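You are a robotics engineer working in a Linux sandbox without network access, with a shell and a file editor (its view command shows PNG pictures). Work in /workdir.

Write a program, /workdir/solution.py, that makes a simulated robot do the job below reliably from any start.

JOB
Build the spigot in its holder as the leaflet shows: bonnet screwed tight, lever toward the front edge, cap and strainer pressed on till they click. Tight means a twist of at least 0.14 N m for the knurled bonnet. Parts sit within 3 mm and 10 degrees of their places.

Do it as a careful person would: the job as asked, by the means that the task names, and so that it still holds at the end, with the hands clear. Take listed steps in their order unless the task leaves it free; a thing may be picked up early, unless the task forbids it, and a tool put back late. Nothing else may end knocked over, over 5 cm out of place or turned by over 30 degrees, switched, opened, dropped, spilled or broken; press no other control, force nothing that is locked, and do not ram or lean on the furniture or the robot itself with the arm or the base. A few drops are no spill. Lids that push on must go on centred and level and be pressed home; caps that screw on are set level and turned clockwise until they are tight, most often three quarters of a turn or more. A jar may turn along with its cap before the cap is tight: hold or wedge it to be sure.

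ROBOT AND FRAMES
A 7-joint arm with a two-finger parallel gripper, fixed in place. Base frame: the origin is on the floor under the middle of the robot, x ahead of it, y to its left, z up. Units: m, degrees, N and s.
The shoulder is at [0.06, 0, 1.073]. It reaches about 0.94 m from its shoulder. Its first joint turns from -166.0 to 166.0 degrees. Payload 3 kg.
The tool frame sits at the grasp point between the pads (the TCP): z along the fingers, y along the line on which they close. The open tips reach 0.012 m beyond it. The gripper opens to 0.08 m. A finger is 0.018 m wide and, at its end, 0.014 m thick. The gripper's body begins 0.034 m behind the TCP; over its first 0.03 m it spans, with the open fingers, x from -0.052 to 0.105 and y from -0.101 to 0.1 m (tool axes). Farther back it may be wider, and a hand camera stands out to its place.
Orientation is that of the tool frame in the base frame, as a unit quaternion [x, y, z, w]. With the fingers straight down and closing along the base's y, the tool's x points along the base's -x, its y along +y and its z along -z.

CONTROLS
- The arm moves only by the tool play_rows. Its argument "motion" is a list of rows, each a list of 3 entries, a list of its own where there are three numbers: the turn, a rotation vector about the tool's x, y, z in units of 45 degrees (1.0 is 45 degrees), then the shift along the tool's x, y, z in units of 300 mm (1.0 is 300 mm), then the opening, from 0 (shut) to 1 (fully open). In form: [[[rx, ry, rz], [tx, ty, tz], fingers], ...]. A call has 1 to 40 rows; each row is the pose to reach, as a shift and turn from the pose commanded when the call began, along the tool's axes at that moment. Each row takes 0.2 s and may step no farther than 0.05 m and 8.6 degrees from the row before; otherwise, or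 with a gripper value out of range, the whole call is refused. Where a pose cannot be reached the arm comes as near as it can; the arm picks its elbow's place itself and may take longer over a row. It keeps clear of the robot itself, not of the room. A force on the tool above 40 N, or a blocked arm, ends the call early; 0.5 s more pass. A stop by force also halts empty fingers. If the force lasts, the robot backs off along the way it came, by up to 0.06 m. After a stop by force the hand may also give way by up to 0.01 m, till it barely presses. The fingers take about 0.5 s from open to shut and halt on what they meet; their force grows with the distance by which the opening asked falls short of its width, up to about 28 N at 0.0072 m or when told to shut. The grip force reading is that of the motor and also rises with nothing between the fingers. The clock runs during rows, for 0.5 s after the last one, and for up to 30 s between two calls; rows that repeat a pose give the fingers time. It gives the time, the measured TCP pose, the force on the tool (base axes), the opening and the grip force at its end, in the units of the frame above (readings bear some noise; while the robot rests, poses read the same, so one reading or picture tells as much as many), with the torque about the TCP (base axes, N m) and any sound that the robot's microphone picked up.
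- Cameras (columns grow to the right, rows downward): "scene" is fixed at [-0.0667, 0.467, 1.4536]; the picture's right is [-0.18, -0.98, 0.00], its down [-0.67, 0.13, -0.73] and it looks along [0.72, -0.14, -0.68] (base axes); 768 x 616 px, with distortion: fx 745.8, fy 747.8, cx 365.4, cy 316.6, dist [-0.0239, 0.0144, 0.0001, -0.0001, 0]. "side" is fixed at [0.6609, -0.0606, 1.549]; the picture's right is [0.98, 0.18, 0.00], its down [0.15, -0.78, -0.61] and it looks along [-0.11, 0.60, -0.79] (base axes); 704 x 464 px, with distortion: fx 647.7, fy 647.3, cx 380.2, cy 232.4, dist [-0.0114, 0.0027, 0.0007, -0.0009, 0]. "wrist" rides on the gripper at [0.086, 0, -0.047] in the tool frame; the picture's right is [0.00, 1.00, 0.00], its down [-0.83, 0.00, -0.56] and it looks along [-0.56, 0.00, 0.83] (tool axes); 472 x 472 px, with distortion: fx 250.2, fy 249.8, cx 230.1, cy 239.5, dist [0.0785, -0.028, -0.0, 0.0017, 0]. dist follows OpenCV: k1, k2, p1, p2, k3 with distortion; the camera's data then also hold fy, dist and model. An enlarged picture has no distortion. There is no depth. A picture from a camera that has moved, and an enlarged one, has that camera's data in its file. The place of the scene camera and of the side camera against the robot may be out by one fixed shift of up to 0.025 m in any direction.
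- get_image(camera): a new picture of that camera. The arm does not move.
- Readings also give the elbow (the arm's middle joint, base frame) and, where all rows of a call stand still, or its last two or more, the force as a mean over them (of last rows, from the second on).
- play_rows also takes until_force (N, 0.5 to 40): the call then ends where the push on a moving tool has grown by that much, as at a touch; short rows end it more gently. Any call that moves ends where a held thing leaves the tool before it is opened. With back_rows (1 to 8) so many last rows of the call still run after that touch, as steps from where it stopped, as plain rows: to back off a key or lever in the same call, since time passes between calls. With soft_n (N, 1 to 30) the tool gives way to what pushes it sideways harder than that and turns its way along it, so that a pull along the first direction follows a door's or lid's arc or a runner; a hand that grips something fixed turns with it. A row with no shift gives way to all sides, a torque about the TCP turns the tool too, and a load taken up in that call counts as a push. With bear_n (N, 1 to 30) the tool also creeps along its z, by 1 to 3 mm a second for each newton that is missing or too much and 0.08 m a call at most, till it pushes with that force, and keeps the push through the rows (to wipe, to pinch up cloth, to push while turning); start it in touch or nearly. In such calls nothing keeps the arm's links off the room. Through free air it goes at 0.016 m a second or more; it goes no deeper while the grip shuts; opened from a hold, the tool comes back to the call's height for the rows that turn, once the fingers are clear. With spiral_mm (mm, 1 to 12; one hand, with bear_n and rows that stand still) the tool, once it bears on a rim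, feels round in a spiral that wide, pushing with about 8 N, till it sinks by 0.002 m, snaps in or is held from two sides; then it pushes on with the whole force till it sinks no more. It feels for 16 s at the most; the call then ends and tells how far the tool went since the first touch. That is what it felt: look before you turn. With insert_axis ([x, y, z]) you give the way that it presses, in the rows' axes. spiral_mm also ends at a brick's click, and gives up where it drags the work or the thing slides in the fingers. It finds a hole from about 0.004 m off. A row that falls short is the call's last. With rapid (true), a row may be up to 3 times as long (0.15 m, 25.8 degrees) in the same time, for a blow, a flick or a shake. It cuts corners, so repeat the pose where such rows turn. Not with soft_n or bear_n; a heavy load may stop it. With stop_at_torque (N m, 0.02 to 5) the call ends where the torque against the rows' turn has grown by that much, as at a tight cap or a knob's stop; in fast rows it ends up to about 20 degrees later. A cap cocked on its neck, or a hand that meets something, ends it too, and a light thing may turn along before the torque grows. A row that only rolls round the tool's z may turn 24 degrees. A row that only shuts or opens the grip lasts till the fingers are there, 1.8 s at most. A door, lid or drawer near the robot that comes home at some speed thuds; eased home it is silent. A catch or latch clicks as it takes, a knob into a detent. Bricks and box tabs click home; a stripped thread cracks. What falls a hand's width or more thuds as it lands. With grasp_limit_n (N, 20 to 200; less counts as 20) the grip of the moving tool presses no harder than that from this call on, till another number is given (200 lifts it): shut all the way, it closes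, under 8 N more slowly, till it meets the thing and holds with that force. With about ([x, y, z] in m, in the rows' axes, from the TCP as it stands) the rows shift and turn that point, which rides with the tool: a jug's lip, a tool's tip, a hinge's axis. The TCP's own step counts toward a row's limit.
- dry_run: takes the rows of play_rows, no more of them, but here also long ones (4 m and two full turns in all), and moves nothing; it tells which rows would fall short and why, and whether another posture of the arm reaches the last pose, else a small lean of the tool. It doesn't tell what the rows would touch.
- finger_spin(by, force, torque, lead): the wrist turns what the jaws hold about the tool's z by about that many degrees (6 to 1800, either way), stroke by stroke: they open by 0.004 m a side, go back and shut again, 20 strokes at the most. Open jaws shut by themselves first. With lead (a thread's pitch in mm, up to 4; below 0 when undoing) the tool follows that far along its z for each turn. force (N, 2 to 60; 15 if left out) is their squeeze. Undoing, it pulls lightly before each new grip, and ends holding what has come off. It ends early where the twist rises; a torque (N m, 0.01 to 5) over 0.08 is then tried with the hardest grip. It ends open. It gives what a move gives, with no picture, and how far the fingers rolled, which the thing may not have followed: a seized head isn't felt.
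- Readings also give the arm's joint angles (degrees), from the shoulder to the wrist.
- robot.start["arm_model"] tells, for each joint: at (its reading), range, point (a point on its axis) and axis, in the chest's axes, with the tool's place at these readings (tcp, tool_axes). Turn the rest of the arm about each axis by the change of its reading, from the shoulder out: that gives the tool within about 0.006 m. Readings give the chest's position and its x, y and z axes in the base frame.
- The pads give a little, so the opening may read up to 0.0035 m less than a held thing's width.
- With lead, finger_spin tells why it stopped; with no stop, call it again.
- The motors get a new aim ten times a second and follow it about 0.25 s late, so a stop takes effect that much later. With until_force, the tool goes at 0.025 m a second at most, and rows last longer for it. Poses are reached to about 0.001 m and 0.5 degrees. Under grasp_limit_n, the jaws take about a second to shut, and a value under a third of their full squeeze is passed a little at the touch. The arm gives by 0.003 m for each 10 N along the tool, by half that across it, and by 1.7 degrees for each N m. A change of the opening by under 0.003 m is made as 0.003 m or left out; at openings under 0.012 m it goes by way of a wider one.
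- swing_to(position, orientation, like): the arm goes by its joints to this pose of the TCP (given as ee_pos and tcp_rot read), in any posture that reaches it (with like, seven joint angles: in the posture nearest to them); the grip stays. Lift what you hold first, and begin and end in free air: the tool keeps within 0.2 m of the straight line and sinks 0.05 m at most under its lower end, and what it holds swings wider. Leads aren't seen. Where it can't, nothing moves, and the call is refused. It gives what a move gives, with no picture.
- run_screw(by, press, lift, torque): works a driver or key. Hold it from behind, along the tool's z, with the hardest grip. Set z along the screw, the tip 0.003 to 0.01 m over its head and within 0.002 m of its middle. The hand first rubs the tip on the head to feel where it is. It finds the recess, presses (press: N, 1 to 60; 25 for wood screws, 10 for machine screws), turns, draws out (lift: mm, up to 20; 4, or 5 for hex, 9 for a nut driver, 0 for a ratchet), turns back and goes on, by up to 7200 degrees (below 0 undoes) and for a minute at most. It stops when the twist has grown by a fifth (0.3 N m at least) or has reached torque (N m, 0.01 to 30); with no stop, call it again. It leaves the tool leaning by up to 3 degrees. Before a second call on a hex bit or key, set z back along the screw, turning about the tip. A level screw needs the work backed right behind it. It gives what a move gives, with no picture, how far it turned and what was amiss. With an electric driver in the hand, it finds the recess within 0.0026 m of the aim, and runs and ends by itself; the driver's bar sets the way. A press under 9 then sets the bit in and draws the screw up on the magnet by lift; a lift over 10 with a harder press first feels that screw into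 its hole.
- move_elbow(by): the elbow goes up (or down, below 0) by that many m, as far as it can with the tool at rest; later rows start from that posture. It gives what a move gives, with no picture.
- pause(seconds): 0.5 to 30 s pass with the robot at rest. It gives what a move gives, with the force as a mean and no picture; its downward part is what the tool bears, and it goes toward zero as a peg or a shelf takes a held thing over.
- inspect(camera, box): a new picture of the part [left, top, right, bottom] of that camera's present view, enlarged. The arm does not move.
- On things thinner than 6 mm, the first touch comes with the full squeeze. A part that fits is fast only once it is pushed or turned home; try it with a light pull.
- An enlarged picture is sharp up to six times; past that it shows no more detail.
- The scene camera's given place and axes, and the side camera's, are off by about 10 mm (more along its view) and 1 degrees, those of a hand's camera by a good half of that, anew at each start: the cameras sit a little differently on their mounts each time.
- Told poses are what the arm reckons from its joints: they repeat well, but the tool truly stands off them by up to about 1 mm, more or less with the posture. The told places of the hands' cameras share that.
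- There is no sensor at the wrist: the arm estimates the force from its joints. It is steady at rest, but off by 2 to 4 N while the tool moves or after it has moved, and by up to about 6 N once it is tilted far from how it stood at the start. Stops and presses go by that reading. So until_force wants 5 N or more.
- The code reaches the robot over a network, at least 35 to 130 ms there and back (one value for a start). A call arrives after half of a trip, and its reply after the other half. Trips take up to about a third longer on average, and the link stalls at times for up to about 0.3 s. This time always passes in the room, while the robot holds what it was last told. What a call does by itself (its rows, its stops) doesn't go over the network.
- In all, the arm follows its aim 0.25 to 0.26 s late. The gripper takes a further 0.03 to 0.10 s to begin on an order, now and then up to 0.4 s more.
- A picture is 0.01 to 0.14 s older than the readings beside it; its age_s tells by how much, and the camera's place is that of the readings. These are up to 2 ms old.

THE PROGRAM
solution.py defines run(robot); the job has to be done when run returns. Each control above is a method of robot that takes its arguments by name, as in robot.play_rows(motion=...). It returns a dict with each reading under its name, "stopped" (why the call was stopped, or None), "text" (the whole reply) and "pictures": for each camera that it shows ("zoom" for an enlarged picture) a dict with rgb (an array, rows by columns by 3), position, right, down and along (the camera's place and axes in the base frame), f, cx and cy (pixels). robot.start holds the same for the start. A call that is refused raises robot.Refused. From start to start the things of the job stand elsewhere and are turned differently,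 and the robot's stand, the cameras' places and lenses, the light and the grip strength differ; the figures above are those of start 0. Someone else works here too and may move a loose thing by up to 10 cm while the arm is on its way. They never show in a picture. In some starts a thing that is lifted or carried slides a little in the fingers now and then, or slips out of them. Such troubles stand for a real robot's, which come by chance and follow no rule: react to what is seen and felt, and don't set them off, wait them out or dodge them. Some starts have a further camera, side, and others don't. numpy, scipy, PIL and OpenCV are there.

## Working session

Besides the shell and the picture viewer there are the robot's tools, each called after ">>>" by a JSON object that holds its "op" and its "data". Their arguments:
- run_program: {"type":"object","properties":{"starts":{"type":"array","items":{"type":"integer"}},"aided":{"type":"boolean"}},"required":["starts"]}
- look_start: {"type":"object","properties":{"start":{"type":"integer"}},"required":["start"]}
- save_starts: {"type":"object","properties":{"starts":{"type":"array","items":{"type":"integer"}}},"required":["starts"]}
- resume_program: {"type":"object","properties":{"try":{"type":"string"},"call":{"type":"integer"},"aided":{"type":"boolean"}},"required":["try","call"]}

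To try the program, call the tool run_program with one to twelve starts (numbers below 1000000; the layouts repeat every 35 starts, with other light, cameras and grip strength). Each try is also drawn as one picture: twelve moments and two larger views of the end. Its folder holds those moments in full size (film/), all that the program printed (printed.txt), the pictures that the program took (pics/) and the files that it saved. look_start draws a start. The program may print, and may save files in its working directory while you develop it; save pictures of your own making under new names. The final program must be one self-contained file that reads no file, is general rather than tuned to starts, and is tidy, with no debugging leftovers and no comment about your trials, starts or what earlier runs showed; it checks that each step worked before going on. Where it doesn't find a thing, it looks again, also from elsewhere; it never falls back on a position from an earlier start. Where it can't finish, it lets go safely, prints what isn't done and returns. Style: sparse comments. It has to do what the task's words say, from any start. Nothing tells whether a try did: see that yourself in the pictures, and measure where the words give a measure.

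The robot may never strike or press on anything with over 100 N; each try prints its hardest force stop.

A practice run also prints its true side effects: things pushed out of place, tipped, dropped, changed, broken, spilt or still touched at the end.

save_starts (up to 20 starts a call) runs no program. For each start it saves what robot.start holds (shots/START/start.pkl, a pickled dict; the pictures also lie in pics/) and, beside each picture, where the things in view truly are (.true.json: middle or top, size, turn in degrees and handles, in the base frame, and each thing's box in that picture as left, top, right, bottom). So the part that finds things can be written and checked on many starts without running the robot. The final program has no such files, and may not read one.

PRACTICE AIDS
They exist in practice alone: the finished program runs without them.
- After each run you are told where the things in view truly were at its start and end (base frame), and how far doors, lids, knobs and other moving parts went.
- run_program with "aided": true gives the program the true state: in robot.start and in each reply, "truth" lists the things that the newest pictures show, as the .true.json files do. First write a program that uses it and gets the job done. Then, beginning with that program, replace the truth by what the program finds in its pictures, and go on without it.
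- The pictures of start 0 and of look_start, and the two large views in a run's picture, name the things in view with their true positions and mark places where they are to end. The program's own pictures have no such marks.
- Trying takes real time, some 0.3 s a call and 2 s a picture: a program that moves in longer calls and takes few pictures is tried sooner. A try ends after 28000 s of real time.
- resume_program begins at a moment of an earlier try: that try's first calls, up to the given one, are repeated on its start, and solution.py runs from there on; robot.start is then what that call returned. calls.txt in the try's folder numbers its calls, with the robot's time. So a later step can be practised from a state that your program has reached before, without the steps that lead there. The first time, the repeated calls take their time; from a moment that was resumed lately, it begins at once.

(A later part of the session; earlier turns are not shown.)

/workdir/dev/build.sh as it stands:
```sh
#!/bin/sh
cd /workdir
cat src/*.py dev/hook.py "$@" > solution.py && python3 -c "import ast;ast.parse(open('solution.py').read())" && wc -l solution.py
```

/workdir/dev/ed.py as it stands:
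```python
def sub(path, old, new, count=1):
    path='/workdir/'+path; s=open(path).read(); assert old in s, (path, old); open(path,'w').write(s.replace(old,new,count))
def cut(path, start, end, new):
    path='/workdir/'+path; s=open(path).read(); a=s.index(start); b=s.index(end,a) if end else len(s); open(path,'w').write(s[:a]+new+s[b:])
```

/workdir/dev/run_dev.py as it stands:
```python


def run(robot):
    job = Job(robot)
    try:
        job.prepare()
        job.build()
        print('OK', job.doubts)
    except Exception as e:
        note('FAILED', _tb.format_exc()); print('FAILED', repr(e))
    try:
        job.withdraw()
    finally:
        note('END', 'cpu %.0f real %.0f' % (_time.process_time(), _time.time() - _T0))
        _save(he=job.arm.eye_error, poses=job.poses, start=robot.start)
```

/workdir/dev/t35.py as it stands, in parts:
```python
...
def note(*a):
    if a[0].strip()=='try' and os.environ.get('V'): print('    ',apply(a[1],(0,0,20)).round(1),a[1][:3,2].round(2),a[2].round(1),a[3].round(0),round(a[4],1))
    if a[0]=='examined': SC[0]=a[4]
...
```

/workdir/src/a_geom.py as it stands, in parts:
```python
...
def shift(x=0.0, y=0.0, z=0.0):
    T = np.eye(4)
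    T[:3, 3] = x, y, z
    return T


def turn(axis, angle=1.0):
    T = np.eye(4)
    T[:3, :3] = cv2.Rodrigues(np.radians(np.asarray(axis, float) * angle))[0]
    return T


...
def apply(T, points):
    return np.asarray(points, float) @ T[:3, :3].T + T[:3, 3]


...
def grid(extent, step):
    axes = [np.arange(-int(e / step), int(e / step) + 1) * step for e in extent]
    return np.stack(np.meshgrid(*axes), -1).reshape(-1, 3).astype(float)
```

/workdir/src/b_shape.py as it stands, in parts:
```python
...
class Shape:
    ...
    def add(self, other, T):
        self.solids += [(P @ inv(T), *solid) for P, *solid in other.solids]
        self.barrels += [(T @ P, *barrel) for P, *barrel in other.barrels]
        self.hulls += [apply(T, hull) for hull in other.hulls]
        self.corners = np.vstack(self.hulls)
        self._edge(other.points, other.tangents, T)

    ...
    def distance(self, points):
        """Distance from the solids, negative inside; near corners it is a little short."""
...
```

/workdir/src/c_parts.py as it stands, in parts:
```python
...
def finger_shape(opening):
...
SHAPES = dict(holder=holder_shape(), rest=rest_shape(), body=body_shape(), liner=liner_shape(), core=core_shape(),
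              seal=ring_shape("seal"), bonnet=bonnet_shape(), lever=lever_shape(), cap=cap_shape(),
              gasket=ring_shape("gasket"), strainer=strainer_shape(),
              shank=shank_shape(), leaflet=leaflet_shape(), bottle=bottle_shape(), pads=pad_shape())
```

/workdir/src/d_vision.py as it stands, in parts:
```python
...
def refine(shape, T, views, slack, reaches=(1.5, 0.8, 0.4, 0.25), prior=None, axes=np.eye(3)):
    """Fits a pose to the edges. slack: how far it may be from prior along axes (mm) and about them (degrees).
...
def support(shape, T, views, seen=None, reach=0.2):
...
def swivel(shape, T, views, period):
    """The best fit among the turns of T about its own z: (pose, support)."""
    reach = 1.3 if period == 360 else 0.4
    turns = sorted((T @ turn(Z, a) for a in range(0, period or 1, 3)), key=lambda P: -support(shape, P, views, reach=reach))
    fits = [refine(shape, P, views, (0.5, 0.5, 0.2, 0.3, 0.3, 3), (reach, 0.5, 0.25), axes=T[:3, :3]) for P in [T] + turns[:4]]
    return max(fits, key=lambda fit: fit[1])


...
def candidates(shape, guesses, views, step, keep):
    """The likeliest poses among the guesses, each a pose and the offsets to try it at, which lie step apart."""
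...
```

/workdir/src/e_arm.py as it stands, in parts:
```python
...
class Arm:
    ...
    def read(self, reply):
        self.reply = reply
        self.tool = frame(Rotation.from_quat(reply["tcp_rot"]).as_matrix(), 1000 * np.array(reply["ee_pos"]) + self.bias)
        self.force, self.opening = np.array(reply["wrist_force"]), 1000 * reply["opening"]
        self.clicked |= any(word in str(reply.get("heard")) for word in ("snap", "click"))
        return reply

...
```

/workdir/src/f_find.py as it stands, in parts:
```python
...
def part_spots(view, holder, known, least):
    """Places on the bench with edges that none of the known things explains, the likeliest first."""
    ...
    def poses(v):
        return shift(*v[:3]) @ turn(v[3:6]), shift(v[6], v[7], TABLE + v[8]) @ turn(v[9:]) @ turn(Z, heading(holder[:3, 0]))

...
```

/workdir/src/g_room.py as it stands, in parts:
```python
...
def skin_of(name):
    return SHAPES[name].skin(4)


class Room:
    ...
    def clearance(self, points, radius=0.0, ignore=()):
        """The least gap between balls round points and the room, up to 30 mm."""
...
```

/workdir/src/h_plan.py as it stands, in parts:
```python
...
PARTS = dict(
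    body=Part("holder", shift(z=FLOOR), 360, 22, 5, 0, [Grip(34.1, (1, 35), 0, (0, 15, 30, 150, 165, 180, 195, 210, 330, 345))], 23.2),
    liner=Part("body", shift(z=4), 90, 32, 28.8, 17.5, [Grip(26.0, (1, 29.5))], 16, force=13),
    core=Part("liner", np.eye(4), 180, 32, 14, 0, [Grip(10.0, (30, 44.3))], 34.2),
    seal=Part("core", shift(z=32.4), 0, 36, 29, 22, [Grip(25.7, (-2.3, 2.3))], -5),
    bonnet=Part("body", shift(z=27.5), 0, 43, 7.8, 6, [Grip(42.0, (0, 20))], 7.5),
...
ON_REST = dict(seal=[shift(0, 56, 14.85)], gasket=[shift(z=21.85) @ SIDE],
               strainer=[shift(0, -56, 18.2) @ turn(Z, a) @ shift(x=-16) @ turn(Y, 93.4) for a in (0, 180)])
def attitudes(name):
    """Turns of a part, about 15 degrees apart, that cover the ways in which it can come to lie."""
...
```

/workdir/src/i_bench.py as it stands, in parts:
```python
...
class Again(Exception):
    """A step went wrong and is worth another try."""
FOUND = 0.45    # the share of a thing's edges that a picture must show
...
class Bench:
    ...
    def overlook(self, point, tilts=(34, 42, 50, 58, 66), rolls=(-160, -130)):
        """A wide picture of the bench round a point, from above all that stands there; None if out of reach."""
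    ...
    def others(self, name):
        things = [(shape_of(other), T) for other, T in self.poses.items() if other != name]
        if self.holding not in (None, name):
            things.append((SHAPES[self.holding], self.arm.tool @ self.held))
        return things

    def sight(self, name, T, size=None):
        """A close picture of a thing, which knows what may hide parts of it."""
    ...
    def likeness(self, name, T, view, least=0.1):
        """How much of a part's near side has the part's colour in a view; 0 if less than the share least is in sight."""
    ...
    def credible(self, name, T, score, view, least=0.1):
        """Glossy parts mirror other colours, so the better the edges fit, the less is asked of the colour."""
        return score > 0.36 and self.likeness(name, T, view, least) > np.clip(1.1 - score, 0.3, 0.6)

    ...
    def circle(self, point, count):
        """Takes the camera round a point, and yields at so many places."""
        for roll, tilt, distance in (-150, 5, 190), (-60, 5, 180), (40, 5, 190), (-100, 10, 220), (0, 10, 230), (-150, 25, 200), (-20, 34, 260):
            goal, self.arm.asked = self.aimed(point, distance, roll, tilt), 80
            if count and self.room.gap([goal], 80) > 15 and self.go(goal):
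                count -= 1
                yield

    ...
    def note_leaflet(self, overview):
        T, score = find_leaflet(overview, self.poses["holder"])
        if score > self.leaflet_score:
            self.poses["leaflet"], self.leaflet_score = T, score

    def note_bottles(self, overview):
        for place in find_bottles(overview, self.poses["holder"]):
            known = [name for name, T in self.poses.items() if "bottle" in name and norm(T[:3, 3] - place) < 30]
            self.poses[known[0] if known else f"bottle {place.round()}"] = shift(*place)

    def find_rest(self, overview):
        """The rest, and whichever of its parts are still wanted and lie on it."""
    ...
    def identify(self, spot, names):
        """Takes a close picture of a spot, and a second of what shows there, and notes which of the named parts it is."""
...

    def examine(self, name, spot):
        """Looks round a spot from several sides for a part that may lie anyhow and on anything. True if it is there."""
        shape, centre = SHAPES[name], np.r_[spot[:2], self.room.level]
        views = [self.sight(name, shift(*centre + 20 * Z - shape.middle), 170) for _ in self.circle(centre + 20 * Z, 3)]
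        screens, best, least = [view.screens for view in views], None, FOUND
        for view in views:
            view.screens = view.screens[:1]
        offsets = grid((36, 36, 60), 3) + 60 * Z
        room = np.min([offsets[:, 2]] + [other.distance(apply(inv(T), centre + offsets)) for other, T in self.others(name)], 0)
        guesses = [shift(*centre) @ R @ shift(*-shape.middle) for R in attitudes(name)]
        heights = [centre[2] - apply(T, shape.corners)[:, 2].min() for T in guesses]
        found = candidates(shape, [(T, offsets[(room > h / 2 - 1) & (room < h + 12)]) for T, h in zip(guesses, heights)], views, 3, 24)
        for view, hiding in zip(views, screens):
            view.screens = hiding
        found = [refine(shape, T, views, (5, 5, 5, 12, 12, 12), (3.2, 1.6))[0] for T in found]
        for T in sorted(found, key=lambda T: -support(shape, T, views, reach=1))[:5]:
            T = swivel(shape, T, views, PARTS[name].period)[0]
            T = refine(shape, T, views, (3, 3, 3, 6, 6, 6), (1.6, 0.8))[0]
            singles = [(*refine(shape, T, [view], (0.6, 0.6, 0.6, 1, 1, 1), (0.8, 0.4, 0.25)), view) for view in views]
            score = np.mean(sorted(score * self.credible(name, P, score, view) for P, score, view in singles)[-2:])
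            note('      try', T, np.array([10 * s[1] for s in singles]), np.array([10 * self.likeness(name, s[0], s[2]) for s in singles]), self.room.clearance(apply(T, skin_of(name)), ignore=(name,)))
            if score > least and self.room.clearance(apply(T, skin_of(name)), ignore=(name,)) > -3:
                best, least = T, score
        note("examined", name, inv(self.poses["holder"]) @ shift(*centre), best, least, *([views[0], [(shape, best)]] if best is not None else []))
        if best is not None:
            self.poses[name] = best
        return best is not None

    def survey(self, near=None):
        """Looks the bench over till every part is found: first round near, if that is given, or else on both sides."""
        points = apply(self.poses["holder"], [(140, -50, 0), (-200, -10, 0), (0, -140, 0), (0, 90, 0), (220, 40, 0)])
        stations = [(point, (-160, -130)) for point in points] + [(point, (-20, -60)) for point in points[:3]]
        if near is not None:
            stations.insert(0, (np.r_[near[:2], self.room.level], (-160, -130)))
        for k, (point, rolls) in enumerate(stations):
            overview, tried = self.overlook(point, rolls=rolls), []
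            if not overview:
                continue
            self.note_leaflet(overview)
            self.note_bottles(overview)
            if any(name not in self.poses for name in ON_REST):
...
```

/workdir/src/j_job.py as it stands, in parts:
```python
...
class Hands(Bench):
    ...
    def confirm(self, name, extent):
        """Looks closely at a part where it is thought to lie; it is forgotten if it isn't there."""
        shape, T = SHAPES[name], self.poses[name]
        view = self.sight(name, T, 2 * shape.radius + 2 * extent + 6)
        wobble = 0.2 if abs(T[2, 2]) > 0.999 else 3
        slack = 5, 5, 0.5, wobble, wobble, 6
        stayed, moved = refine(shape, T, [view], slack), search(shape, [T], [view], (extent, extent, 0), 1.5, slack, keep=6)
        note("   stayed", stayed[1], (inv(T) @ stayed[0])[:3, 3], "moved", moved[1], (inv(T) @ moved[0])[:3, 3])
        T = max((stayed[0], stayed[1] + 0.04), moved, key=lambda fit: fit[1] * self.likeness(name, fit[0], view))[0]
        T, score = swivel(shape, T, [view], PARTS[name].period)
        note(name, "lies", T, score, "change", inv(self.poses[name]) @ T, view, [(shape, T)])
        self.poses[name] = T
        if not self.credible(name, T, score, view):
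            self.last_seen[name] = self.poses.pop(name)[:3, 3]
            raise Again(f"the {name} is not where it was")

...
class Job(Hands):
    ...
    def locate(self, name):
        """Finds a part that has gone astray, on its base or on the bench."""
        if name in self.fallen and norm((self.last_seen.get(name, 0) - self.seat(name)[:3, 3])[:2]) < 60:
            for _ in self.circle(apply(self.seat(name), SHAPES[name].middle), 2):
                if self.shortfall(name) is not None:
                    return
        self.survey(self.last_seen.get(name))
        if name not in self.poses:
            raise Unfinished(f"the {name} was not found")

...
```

```bash
cd /workdir && cat > /tmp/e1.py <<'EOF'
exec(open('dev/ed.py').read())
cut('src/i_bench.py', '    def examine(self', None, '''    def examine(self, name, spot):
        """Looks round a spot from several sides for a part that may lie anyhow and on anything. True if it is there."""
        shape, centre = SHAPES[name], np.r_[spot[:2], self.room.level]
        views = [self.sight(name, shift(*centre + 20 * Z - shape.middle), 170) for _ in self.circle(centre + 20 * Z, 3)]
        screens, best, least = [view.screens for view in views], None, FOUND
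        for view in views:
            view.screens = view.screens[:1]
        offsets = grid((36, 36, 60), 3) + 60 * Z
        room = np.min([offsets[:, 2]] + [other.distance(apply(inv(T), centre + offsets)) for other, T in self.others(name)], 0)
        guesses = [shift(*centre) @ R @ shift(*-shape.middle) for R in attitudes(name)]
        heights = [centre[2] - apply(T, shape.corners)[:, 2].min() for T in guesses]
        found = candidates(shape, [(T, offsets[(room > h / 2 - 1) & (room < h + 12)]) for T, h in zip(guesses, heights)], views, 3, 24)
        tips = [shift(*shape.middle) @ turn(tip) @ shift(*-shape.middle) for tip in grid((9, 9, 0), 4.5)]
        found = found[:12] + candidates(shape, [(T @ tip, grid((4, 4, 4), 1)) for T in found[:8] for tip in tips], views, 1, 12)
        for view, hiding in zip(views, screens):
            view.screens = hiding
        found = [refine(shape, T, views, (5, 5, 5, 12, 12, 12), (3.2, 1.6) if k < 12 else (1.6, 1))[0] for k, T in enumerate(found)]
        for T in sorted(found, key=lambda T: -support(shape, T, views, reach=1))[:5]:
            T = swivel(shape, T, views, PARTS[name].period)[0]
            T = refine(shape, T, views, (3, 3, 3, 6, 6, 6), (1.6, 0.8))[0]
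            singles = [(*refine(shape, T, [view], (0.6, 0.6, 0.6, 1, 1, 1), (0.8, 0.4, 0.25)), view) for view in views]
            overlap = max(-3 - self.room.clearance(apply(T, skin_of(name)), ignore=(name,)), 0)
            score = np.mean(sorted(score * self.credible(name, P, score, view) for P, score, view in singles)[-2:]) - overlap / 25
            note('      try', T, np.array([10 * s[1] for s in singles]), np.array([10 * self.likeness(name, s[0], s[2]) for s in singles]), self.room.clearance(apply(T, skin_of(name)), ignore=(name,)))
            if score > least:
                best, least = T, score
        note("examined", name, inv(self.poses["holder"]) @ shift(*centre), best, least, *([views[0], [(shape, best)]] if best is not None else []))
        if best is not None:
            self.poses[name] = best
        return best is not None

    def missing(self):
        return [name for name in PARTS if name not in self.poses]

    def stations(self):
        points = apply(self.poses["holder"], [(140, -50, 0), (-200, -10, 0), (0, -140, 0), (0, 90, 0), (220, 40, 0)])
        return [(point, (-160, -130)) for point in points] + [(point, (-20, -60)) for point in points[:3]]

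    def scan(self, point, rolls, effort):
        """Looks for the missing parts round a point. Returns the spots where something else seems to lie."""
        overview, tried = self.overlook(point, rolls=rolls), []
        if not overview:
            return []
        self.note_leaflet(overview)
        self.note_bottles(overview)
        if any(name not in self.poses for name in ON_REST):
            self.find_rest(overview)
        while True:
            known = self.others(None) + [(finger_shape(80), overview.tool)]
            spots = part_spots(overview, self.poses["holder"], known, 0.004 if effort else 0.012)
            fresh = [spot for spot in spots if all(norm(spot - other) > 22 for other in tried)]
            if not fresh or not self.missing() or len(tried) > 8 + effort:
                return spots
            tried.append(fresh[0])
            self.identify(fresh[0], self.missing())

    def survey(self):
        """Looks the bench over on both sides of the holder, and from more places while a part is missing."""
        for k, station in enumerate(self.stations()):
            self.scan(*station, k)
            if k > 0 and not self.missing():
                return
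            if k > 1:
                self.fallen.update(self.missing())
        note("survey failed", self.missing())

    def hunt(self, name):
        """Looks for a part that has gone astray, first round where it was last seen. True if it is found."""
        last, examined = np.r_[self.last_seen.get(name, self.poses["holder"][:3, 3])[:2], self.room.level], []
        for k, station in enumerate([(last, (-160, -130))] + self.stations()):
            spots = self.scan(*station, k)[:3]
            if name in self.poses:
                if name in self.fallen:
                    self.examine(name, apply(self.poses[name], SHAPES[name].middle))
                return True
            if k > 1:
                self.fallen.add(name)
            spots += [last, self.poses["holder"][:3, 3]]
            spots += [apply(self.poses["rest"], y * Y) for y in (-56, 0, 56) if "rest" in self.poses]
            for spot in sorted(spots, key=lambda spot: norm(spot - last)) if name in self.fallen else ():
                if all(norm(spot - other) > 30 for other in examined):
                    examined.append(spot)
                    if self.examine(name, spot):
                        return True
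        return False
''')
sub('src/j_job.py', '''        self.survey(self.last_seen.get(name))
        if name not in self.poses:
            raise''', '''        if not self.hunt(name):
            raise''')
sub('src/j_job.py', '''            self.last_seen[name] = self.poses.pop(name)[:3, 3]
            raise Again(f"the {name} is not where it was")''', '''            if norm(self.last_seen.get(name, 0) - T[:3, 3]) < 15:
                self.fallen.add(name)
            self.last_seen[name] = self.poses.pop(name)[:3, 3]
            raise Again(f"the {name} is not where it was")''')
EOF
python3 /tmp/e1.py && export OMP_NUM_THREADS=1 && (V=1 python3 dev/t35.py a 0:5 12:5 > /tmp/a.txt 2>&1 & V=1 python3 dev/t35.py b 7:4,1 > /tmp/b.txt 2>&1; wait; cat /tmp/a.txt /tmp/b.txt)
```

```text
     [497.4 449.2 749.8] [-0.3   0.95  0.  ] [7.4 6.4 7.1] [10. 10. 10.] 0.4
     [497.4 449.2 749.8] [-0.3   0.95  0.  ] [7.4 6.4 7.1] [10. 10. 10.] 0.4
     [497.4 449.2 749.8] [-0.3   0.95  0.  ] [7.4 6.4 7.1] [10. 10. 10.] 0.4
     [497.4 449.2 749.8] [-0.3   0.95  0.  ] [7.4 6.4 7.1] [10. 10. 10.] 0.4
     [497.4 449.2 749.9] [-0.3   0.96  0.  ] [7.4 6.4 7. ] [10. 10. 10.] 0.4
0.5 core 0.72 [] rank 0 clear 0.0 err [-1.  0. -0.] tilt 90/90 54s
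     [368.3 439.8 749.1] [ 0.82 -0.58  0.  ] [5.8 4.6 5.6] [10. 10. 10.] -0.3
     [368.3 439.8 749.1] [ 0.82 -0.58  0.  ] [5.8 4.6 5.6] [10. 10. 10.] -0.3
     [368.3 439.8 749.1] [ 0.82 -0.58  0.  ] [5.8 4.6 5.6] [10. 10. 10.] -0.3
     [368.3 439.8 749.1] [ 0.82 -0.58  0.  ] [5.8 4.6 5.6] [10. 10. 10.] -0.3
     [368.3 439.8 749.1] [ 0.82 -0.58  0.  ] [5.8 4.6 5.6] [10. 10. 10.] -0.3
12.5 core 0.57 [] rank 0 clear 0.0 err [-1. -0. -1.] tilt 90/90 58s
     [549.7 485.1 750.3] [ 0.71  0.71 -0.05] [6.9 6.7 6.4] [10. 10. 10.] -5.3
     [549.7 485.2 750.3] [ 0.71  0.71 -0.05] [6.7 6.8 6.3] [10. 10. 10.] -5.4
     [549.7 485.1 750.3] [ 0.71  0.71 -0.05] [6.8 6.7 6.4] [10. 10. 10.] -5.3
     [549.7 485.2 750.2] [ 0.71  0.71 -0.05] [6.8 6.6 6.5] [10. 10. 10.] -5.5
     [549.7 485.2 750.3] [ 0.71  0.71 -0.05] [6.7 6.7 6.4] [10. 10. 10.] -5.4
7.1 strainer 0.59 [] rank 0 clear 0.0 err [-1.  1. -1.] tilt 93/93 43s
     [332.3 444.5 748.8] [-1.    0.02  0.  ] [5.1 6.8 6.3] [10. 10. 10.] 0.1
     [332.3 444.5 748.8] [-1.    0.02  0.  ] [5.1 6.8 6.4] [10. 10. 10.] 0.1
     [332.3 444.5 748.8] [-1.    0.02  0.  ] [5.1 6.8 6.3] [10. 10. 10.] 0.1
     [332.3 444.5 748.8] [-1.    0.02  0.  ] [5.2 6.7 6.3] [10. 10. 10.] 0.1
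     [332.3 444.5 748.8] [-1.    0.02  0.  ] [5.1 6.7 6.4] [10. 10. 10.] 0.1
7.4 core 0.66 [] rank 0 clear 0.0 err [-1.  1. -1.] tilt 90/90 56s
```

```bash
cd /workdir && cat > /tmp/e1.py <<'EOF'
exec(open('dev/ed.py').read())
sub('src/i_bench.py', '''for T, h in zip(guesses, heights)], views, 3, 24)''', '''for T, h in zip(guesses, heights)], views, 3, 10)''')
sub('src/i_bench.py', '''found = found[:12] + candidates(shape, [(T @ tip, grid((4, 4, 4), 1)) for T in found[:8] for tip in tips], views, 1, 12)''', '''found = candidates(shape, [(T @ tip, grid((4, 4, 4), 1)) for T in found for tip in tips], views, 1, 14)''')
sub('src/i_bench.py', '''(3.2, 1.6) if k < 12 else (1.6, 1))[0] for k, T in enumerate(found)]''', '''(1.6, 1))[0] for T in found]''')
sub('src/i_bench.py', '''reach=1))[:5]:''', '''reach=1))[:4]:''')
EOF
python3 /tmp/e1.py && dev/build.sh dev/run_dev.py && export OMP_NUM_THREADS=1 && (nohup python3 dev/t35.py a 0 1 3 5 7 9 12 13 > /tmp/a.txt 2>&1 &) ; sleep 1
```

```text
2048 solution.py
```

>>> {"op": "run_program", "data": {"starts": [4,6,8,9,12,13,14,15], "aided": true}}

```text
start 4: the program ran to its end; ended at 175 s after 73 calls; force stops 0; side effects: none; picture: runs/044_start4/film.png
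truly, at the start (base frame, m): spigot body middle [0.597, 0.11, 0.758], turned 135.0 degrees; valve liner middle [0.656, 0.196, 0.755], turned -154.0 degrees; valve core middle [0.698, 0.318, 0.773], turned -46.0 degrees; stem seal middle [0.94, 0.046, 0.755], turned -54.0 degrees; spigot lever middle [0.75, -0.047, 0.746], turned 36.0 degrees; shank gasket middle [0.896, 0.013, 0.762], turned -144.0 degrees; knurled bonnet middle [0.701, 0.233, 0.75], turned -36.0 degrees; stem cap middle [0.746, -0.137, 0.748], turned -35.0 degrees; mesh strainer middle [0.853, -0.024, 0.757], turned 113.0 degrees
truly, at the end (base frame, m): spigot body middle [0.575, 0.139, 0.757], turned 124.0 degrees; valve liner middle [0.656, 0.196, 0.755], turned -154.0 degrees; valve core middle [0.698, 0.318, 0.773], turned -46.0 degrees; stem seal middle [0.654, -0.003, 0.742], turned 62.0 degrees; spigot lever middle [0.75, -0.047, 0.746], turned 36.0 degrees; shank gasket middle [0.896, 0.013, 0.762], turned -144.0 degrees; knurled bonnet middle [0.701, 0.233, 0.75], turned -36.0 degrees; stem cap middle [0.746, -0.137, 0.748], turned -35.0 degrees; mesh strainer middle [0.853, -0.024, 0.757], turned 113.0 degrees; gift bottle middle [0.486, 0.242, 0.812], turned -70.0 degrees; gift bottle middle [0.547, 0.302, 0.812], turned -45.0 degrees; gift bottle middle [0.607, 0.362, 0.812], turned -20.0 degrees; carrying handle middle [0.34, 0.333, 0.761], turned 45.0 degrees; handle rest middle [0.339, 0.332, 0.749], turned -45.0 degrees; carrier base middle [0.424, 0.417, 0.746], turned -45.0 degrees; parts rest middle [0.895, 0.013, 0.748], turned -54.0 degrees
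FAILED Unfinished("the body can't be reached")

start 6: the program ran to its end; ended at 591 s after 391 calls; force stops 0; side effects: none; picture: runs/044_start6/film.png
truly, at the start (base frame, m): spigot body middle [0.362, 0.402, 0.758], turned -52.0 degrees; valve liner middle [0.412, 0.559, 0.755], turned -122.0 degrees; valve core middle [0.699, 0.431, 0.773], turned -65.0 degrees; stem seal middle [0.681, 0.315, 0.755], turned -52.0 degrees; spigot lever middle [0.462, 0.265, 0.746], turned 67.0 degrees; shank gasket middle [0.638, 0.281, 0.762], turned -142.0 degrees; knurled bonnet middle [0.511, 0.547, 0.75], turned 180.0 degrees; stem cap middle [0.498, 0.209, 0.748], turned 32.0 degrees; mesh strainer middle [0.596, 0.242, 0.757], turned 114.0 degrees; parts rest middle [0.637, 0.28, 0.748], turned -52.0 degrees; gift bottle middle [0.239, 0.56, 0.812], turned -70.0 degrees; gift bottle middle [0.299, 0.62, 0.812], turned -45.0 degrees
truly, at the end (base frame, m): spigot body middle [0.523, 0.403, 0.792], turned -45.0 degrees; valve liner middle [0.524, 0.403, 0.793], turned -135.0 degrees; valve core middle [0.524, 0.403, 0.811], turned -46.0 degrees; stem seal middle [0.524, 0.403, 0.811], turned -47.0 degrees; spigot lever middle [0.508, 0.388, 0.829], turned -46.0 degrees; shank gasket middle [0.544, 0.382, 0.792], turned -135.0 degrees; knurled bonnet middle [0.523, 0.403, 0.812], turned -155.0 degrees; stem cap middle [0.524, 0.403, 0.843], turned 38.0 degrees; mesh strainer middle [0.571, 0.356, 0.792], turned -136.0 degrees; parts rest middle [0.637, 0.28, 0.748], turned -52.0 degrees; spigot leaflet middle [0.739, 0.643, 0.873], turned -39.0 degrees; gift bottle middle [0.299, 0.62, 0.812], turned -45.0 degrees; gift bottle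 middle [0.359, 0.68, 0.812], turned -20.0 degrees; gift bottle middle [0.239, 0.56, 0.812], turned -70.0 degrees; mint infuser middle [0.849, 0.078, 0.763], turned -45.0 degrees; ginger infuser middle [0.912, 0.141, 0.763], turned -45.0 degrees
OK []

start 8: the program ran to its end; ended at 561 s after 358 calls; force stops 0; side effects: spigot gasket is still touched; picture: runs/044_start8/film.png
truly, at the start (base frame, m): spigot body middle [0.535, 0.625, 0.758], turned -64.0 degrees; valve liner middle [0.357, 0.425, 0.755], turned -140.0 degrees; valve core middle [0.589, 0.362, 0.773], turned -44.0 degrees; stem seal middle [0.654, 0.618, 0.755], turned 2.0 degrees; spigot lever middle [0.483, 0.386, 0.746], turned 9.0 degrees; shank gasket middle [0.656, 0.563, 0.762], turned -88.0 degrees; knurled bonnet middle [0.442, 0.564, 0.75], turned 65.0 degrees; stem cap middle [0.634, 0.407, 0.748], turned 14.0 degrees; mesh strainer middle [0.663, 0.506, 0.757], turned 169.0 degrees
truly, at the end (base frame, m): spigot body middle [0.537, 0.505, 0.792], turned 2.0 degrees; valve liner middle [0.537, 0.505, 0.793], turned -177.0 degrees; valve core middle [0.537, 0.505, 0.811], turned 0.0 degrees; stem seal middle [0.537, 0.505, 0.811], turned -28.0 degrees; spigot lever middle [0.537, 0.484, 0.829], turned 0.0 degrees; shank gasket middle [0.601, 0.506, 0.793], turned 82.0 degrees; knurled bonnet middle [0.537, 0.505, 0.812], turned 67.0 degrees; stem cap middle [0.537, 0.505, 0.843], turned 10.0 degrees; mesh strainer middle [0.663, 0.506, 0.757], turned 168.0 degrees; parts rest middle [0.656, 0.562, 0.748], turned 2.0 degrees; spigot leaflet middle [0.512, 0.833, 0.873], turned -9.0 degrees; gift bottle middle [0.223, 0.5, 0.812], turned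 0.0 degrees; gift bottle middle [0.223, 0.585, 0.812], turned 25.0 degrees; gift bottle middle [0.223, 0.415, 0.812], turned -25.0 degrees; mint infuser middle [0.995, 0.505, 0.763], turned 0.0 degrees; berry infuser middle [0.995, 0.415, 0.763], turned 0.0 degrees
FAILED Unfinished('there is no room to set the gasket down')

start 9: the program ran to its end; ended at 591 s after 395 calls; force stops 0; side effects: none; picture: runs/044_start9/film.png
truly, at the start (base frame, m): spigot body middle [0.456, 0.64, 0.758], turned -64.0 degrees; valve liner middle [0.284, 0.475, 0.755], turned -13.0 degrees; valve core middle [0.317, 0.528, 0.773], turned 124.0 degrees; stem seal middle [0.548, 0.603, 0.755], turned 21.0 degrees; spigot lever middle [0.532, 0.412, 0.746], turned 74.0 degrees; shank gasket middle [0.568, 0.551, 0.762], turned -69.0 degrees; knurled bonnet middle [0.376, 0.526, 0.75], turned -28.0 degrees; stem cap middle [0.634, 0.403, 0.748], turned 29.0 degrees; mesh strainer middle [0.592, 0.5, 0.757], turned -172.0 degrees; gift bottle middle [0.173, 0.5, 0.812], turned 0.0 degrees; gift bottle middle [0.173, 0.415, 0.812], turned -25.0 degrees; gift bottle middle [0.173, 0.585, 0.812], turned 25.0 degrees; carrier base middle [0.005, 0.495, 0.746], turned 0.0 degrees; carrying handle middle [0.005, 0.376, 0.761], turned 90.0 degrees; handle rest middle [0.005, 0.375, 0.749], turned 0.0 degrees; handle knob middle [-0.055, 0.6, 0.75], turned 0.0 degrees
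truly, at the end (base frame, m): spigot body middle [0.485, 0.505, 0.792], turned 0.0 degrees; valve liner middle [0.484, 0.505, 0.793], turned -91.0 degrees; valve core middle [0.484, 0.505, 0.811], turned -178.0 degrees; stem seal middle [0.485, 0.505, 0.811], turned 0.0 degrees; spigot lever middle [0.485, 0.483, 0.829], turned 2.0 degrees; shank gasket middle [0.515, 0.505, 0.792], turned -90.0 degrees; knurled bonnet middle [0.485, 0.505, 0.812], turned -57.0 degrees; stem cap middle [0.484, 0.505, 0.843], turned 105.0 degrees; mesh strainer middle [0.552, 0.505, 0.792], turned -91.0 degrees; parts rest middle [0.568, 0.55, 0.748], turned 20.0 degrees; spigot leaflet middle [0.474, 0.848, 0.873], turned -5.0 degrees; gift bottle middle [0.173, 0.5, 0.812], turned 0.0 degrees; gift bottle middle [0.173, 0.585, 0.812], turned 25.0 degrees; gift bottle middle [0.173, 0.415, 0.812], turned -25.0 degrees; mint infuser middle [0.945, 0.505, 0.763], turned 0.0 degrees; ginger infuser middle [0.945, 0.595, 0.763], turned 0.0 degrees
OK []

start 12: the program ran to its end; ended at 644 s after 466 calls; force stops 0; side effects: none; picture: runs/044_start12/film.png
truly, at the start (base frame, m): spigot body middle [0.373, 0.364, 0.758], turned 88.0 degrees; valve liner middle [0.527, 0.647, 0.755], turned 34.0 degrees; valve core middle [0.375, 0.518, 0.773], turned 94.0 degrees; stem seal middle [0.595, 0.524, 0.755], turned 27.0 degrees; spigot lever middle [0.543, 0.342, 0.746], turned -115.0 degrees; shank gasket middle [0.62, 0.475, 0.762], turned -63.0 degrees; knurled bonnet middle [0.288, 0.618, 0.75], turned 151.0 degrees; stem cap middle [0.615, 0.346, 0.748], turned 137.0 degrees; mesh strainer middle [0.65, 0.426, 0.757], turned -167.0 degrees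; gift bottle middle [0.173, 0.415, 0.812], turned -25.0 degrees; gift bottle middle [0.173, 0.5, 0.812], turned 0.0 degrees; gift bottle middle [0.173, 0.585, 0.812], turned 25.0 degrees; parts rest middle [0.621, 0.474, 0.748], turned 27.0 degrees
truly, at the end (base frame, m): spigot body middle [0.484, 0.505, 0.792], turned 0.0 degrees; valve liner middle [0.484, 0.506, 0.793], turned 89.0 degrees; valve core middle [0.484, 0.506, 0.811], turned 2.0 degrees; stem seal middle [0.484, 0.505, 0.811], turned -28.0 degrees; spigot lever middle [0.485, 0.484, 0.828], turned 2.0 degrees; shank gasket middle [0.514, 0.505, 0.792], turned -90.0 degrees; knurled bonnet middle [0.484, 0.505, 0.812], turned 90.0 degrees; stem cap middle [0.484, 0.506, 0.843], turned 156.0 degrees; mesh strainer middle [0.551, 0.505, 0.792], turned -90.0 degrees; parts rest middle [0.621, 0.473, 0.748], turned 27.0 degrees; spigot leaflet middle [0.414, 0.834, 0.873], turned 8.0 degrees; gift bottle middle [0.173, 0.5, 0.812], turned 0.0 degrees; gift bottle middle [0.173, 0.585, 0.812], turned 25.0 degrees; gift bottle middle [0.173, 0.415, 0.812], turned -25.0 degrees; mint infuser middle [0.945, 0.505, 0.763], turned 0.0 degrees; ginger infuser middle [0.945, 0.595, 0.763], turned 0.0 degrees
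OK []

start 13: the program ran to its end; ended at 717 s after 438 calls; force stops 0; side effects: none; picture: runs/044_start13/film.png
truly, at the start (base frame, m): spigot body middle [0.314, 0.473, 0.758], turned -118.0 degrees; valve liner middle [0.512, 0.605, 0.755], turned -125.0 degrees; valve core middle [0.299, 0.566, 0.773], turned 113.0 degrees; stem seal middle [0.592, 0.618, 0.755], turned 3.0 degrees; spigot lever middle [0.47, 0.439, 0.746], turned -135.0 degrees; shank gasket middle [0.595, 0.563, 0.762], turned -87.0 degrees; knurled bonnet middle [0.226, 0.656, 0.75], turned -86.0 degrees; stem cap middle [0.509, 0.503, 0.748], turned -164.0 degrees; mesh strainer middle [0.603, 0.506, 0.757], turned 170.0 degrees
truly, at the end (base frame, m): spigot body middle [0.435, 0.605, 0.792], turned 0.0 degrees; valve liner middle [0.435, 0.605, 0.793], turned 180.0 degrees; valve core middle [0.435, 0.605, 0.811], turned 0.0 degrees; stem seal middle [0.434, 0.605, 0.811], turned -28.0 degrees; spigot lever middle [0.435, 0.584, 0.828], turned 0.0 degrees; shank gasket middle [0.465, 0.605, 0.792], turned -91.0 degrees; knurled bonnet middle [0.435, 0.605, 0.812], turned -126.0 degrees; stem cap middle [0.435, 0.605, 0.843], turned -155.0 degrees; mesh strainer middle [0.502, 0.604, 0.792], turned -91.0 degrees; parts rest middle [0.595, 0.561, 0.748], turned 3.0 degrees; spigot leaflet middle [0.411, 0.813, 0.873], turned 1.0 degrees; gift bottle middle [0.123, 0.6, 0.812], turned 0.0 degrees; gift bottle middle [0.123, 0.685, 0.812], turned 25.0 degrees; gift bottle middle [0.123, 0.515, 0.812], turned -25.0 degrees; mint infuser middle [0.895, 0.605, 0.763], turned 0.0 degrees; ginger infuser middle [0.895, 0.695, 0.763], turned 0.0 degrees
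OK []

start 14: the program ran to its end; ended at 190 s after 124 calls; force stops 0; side effects: none; picture: runs/044_start14/film.png
truly, at the start (base frame, m): spigot body middle [0.048, 0.653, 0.758], turned 12.0 degrees; valve liner middle [0.16, 0.639, 0.755], turned -30.0 degrees; valve core middle [0.067, 0.561, 0.773], turned -139.0 degrees; stem seal middle [0.359, 0.805, 0.755], turned 11.0 degrees; spigot lever middle [0.287, 0.555, 0.746], turned 88.0 degrees; shank gasket middle [0.37, 0.751, 0.762], turned -79.0 degrees; knurled bonnet middle [0.097, 0.728, 0.75], turned -42.0 degrees; stem cap middle [0.404, 0.585, 0.748], turned -18.0 degrees; mesh strainer middle [0.385, 0.696, 0.757], turned 178.0 degrees; gift bottle middle [-0.077, 0.615, 0.812], turned -25.0 degrees; carrying handle middle [-0.245, 0.576, 0.761], turned 90.0 degrees; handle rest middle [-0.245, 0.575, 0.749], turned 0.0 degrees
truly, at the end (base frame, m): spigot body middle [0.048, 0.653, 0.758], turned 12.0 degrees; valve liner middle [0.16, 0.639, 0.755], turned -30.0 degrees; valve core middle [0.067, 0.561, 0.773], turned -139.0 degrees; stem seal middle [0.359, 0.805, 0.755], turned 11.0 degrees; spigot lever middle [0.287, 0.555, 0.746], turned 88.0 degrees; shank gasket middle [0.37, 0.751, 0.762], turned -79.0 degrees; knurled bonnet middle [0.097, 0.728, 0.75], turned -42.0 degrees; stem cap middle [0.404, 0.585, 0.748], turned -18.0 degrees; mesh strainer middle [0.385, 0.696, 0.757], turned 178.0 degrees; gift bottle middle [-0.077, 0.615, 0.812], turned -25.0 degrees; gift bottle middle [-0.077, 0.7, 0.812], turned 0.0 degrees; carrying handle middle [-0.245, 0.576, 0.761], turned 90.0 degrees; handle rest middle [-0.245, 0.575, 0.749], turned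 0.0 degrees; gift bottle middle [-0.077, 0.785, 0.812], turned 25.0 degrees
FAILED Unfinished('the wrist camera could not be matched to the holder')

start 15: the program ran to its end; ended at 743 s after 459 calls; force stops 0; side effects: none; picture: runs/044_start15/film.png
truly, at the start (base frame, m): spigot body middle [0.636, 0.55, 0.758], turned -123.0 degrees; valve liner middle [0.564, 0.309, 0.755], turned -158.0 degrees; valve core middle [0.655, 0.456, 0.773], turned 143.0 degrees; stem seal middle [0.745, 0.523, 0.755], turned 3.0 degrees; spigot lever middle [0.663, 0.393, 0.746], turned 16.0 degrees; shank gasket middle [0.747, 0.468, 0.762], turned -87.0 degrees; knurled bonnet middle [0.49, 0.449, 0.75], turned 81.0 degrees; stem cap middle [0.641, 0.325, 0.748], turned -22.0 degrees; mesh strainer middle [0.754, 0.411, 0.757], turned 169.0 degrees; gift bottle middle [0.273, 0.45, 0.812], turned 0.0 degrees; carrier base middle [0.105, 0.445, 0.746], turned 0.0 degrees; gift bottle middle [0.273, 0.535, 0.812], turned 25.0 degrees; gift bottle middle [0.273, 0.365, 0.812], turned -25.0 degrees; carrying handle middle [0.105, 0.326, 0.761], turned 90.0 degrees; handle knob middle [0.045, 0.55, 0.75], turned 0.0 degrees; handle rest middle [0.105, 0.325, 0.749], turned 0.0 degrees
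truly, at the end (base frame, m): spigot body middle [0.585, 0.455, 0.792], turned 0.0 degrees; valve liner middle [0.584, 0.455, 0.793], turned -180.0 degrees; valve core middle [0.585, 0.456, 0.811], turned -178.0 degrees; stem seal middle [0.584, 0.456, 0.811], turned -69.0 degrees; spigot lever middle [0.585, 0.434, 0.829], turned 2.0 degrees; shank gasket middle [0.614, 0.455, 0.792], turned 90.0 degrees; knurled bonnet middle [0.584, 0.455, 0.812], turned 116.0 degrees; stem cap middle [0.585, 0.456, 0.843], turned -5.0 degrees; mesh strainer middle [0.651, 0.455, 0.792], turned 90.0 degrees; parts rest middle [0.747, 0.467, 0.748], turned 3.0 degrees; spigot leaflet middle [0.52, 0.743, 0.873], turned 5.0 degrees; gift bottle middle [0.273, 0.45, 0.812], turned 0.0 degrees; gift bottle middle [0.273, 0.365, 0.812], turned -25.0 degrees; gift bottle middle [0.273, 0.535, 0.812], turned 25.0 degrees; mint infuser middle [1.045, 0.455, 0.763], turned 0.0 degrees; berry infuser middle [1.045, 0.365, 0.763], turned 0.0 degrees
OK []
```

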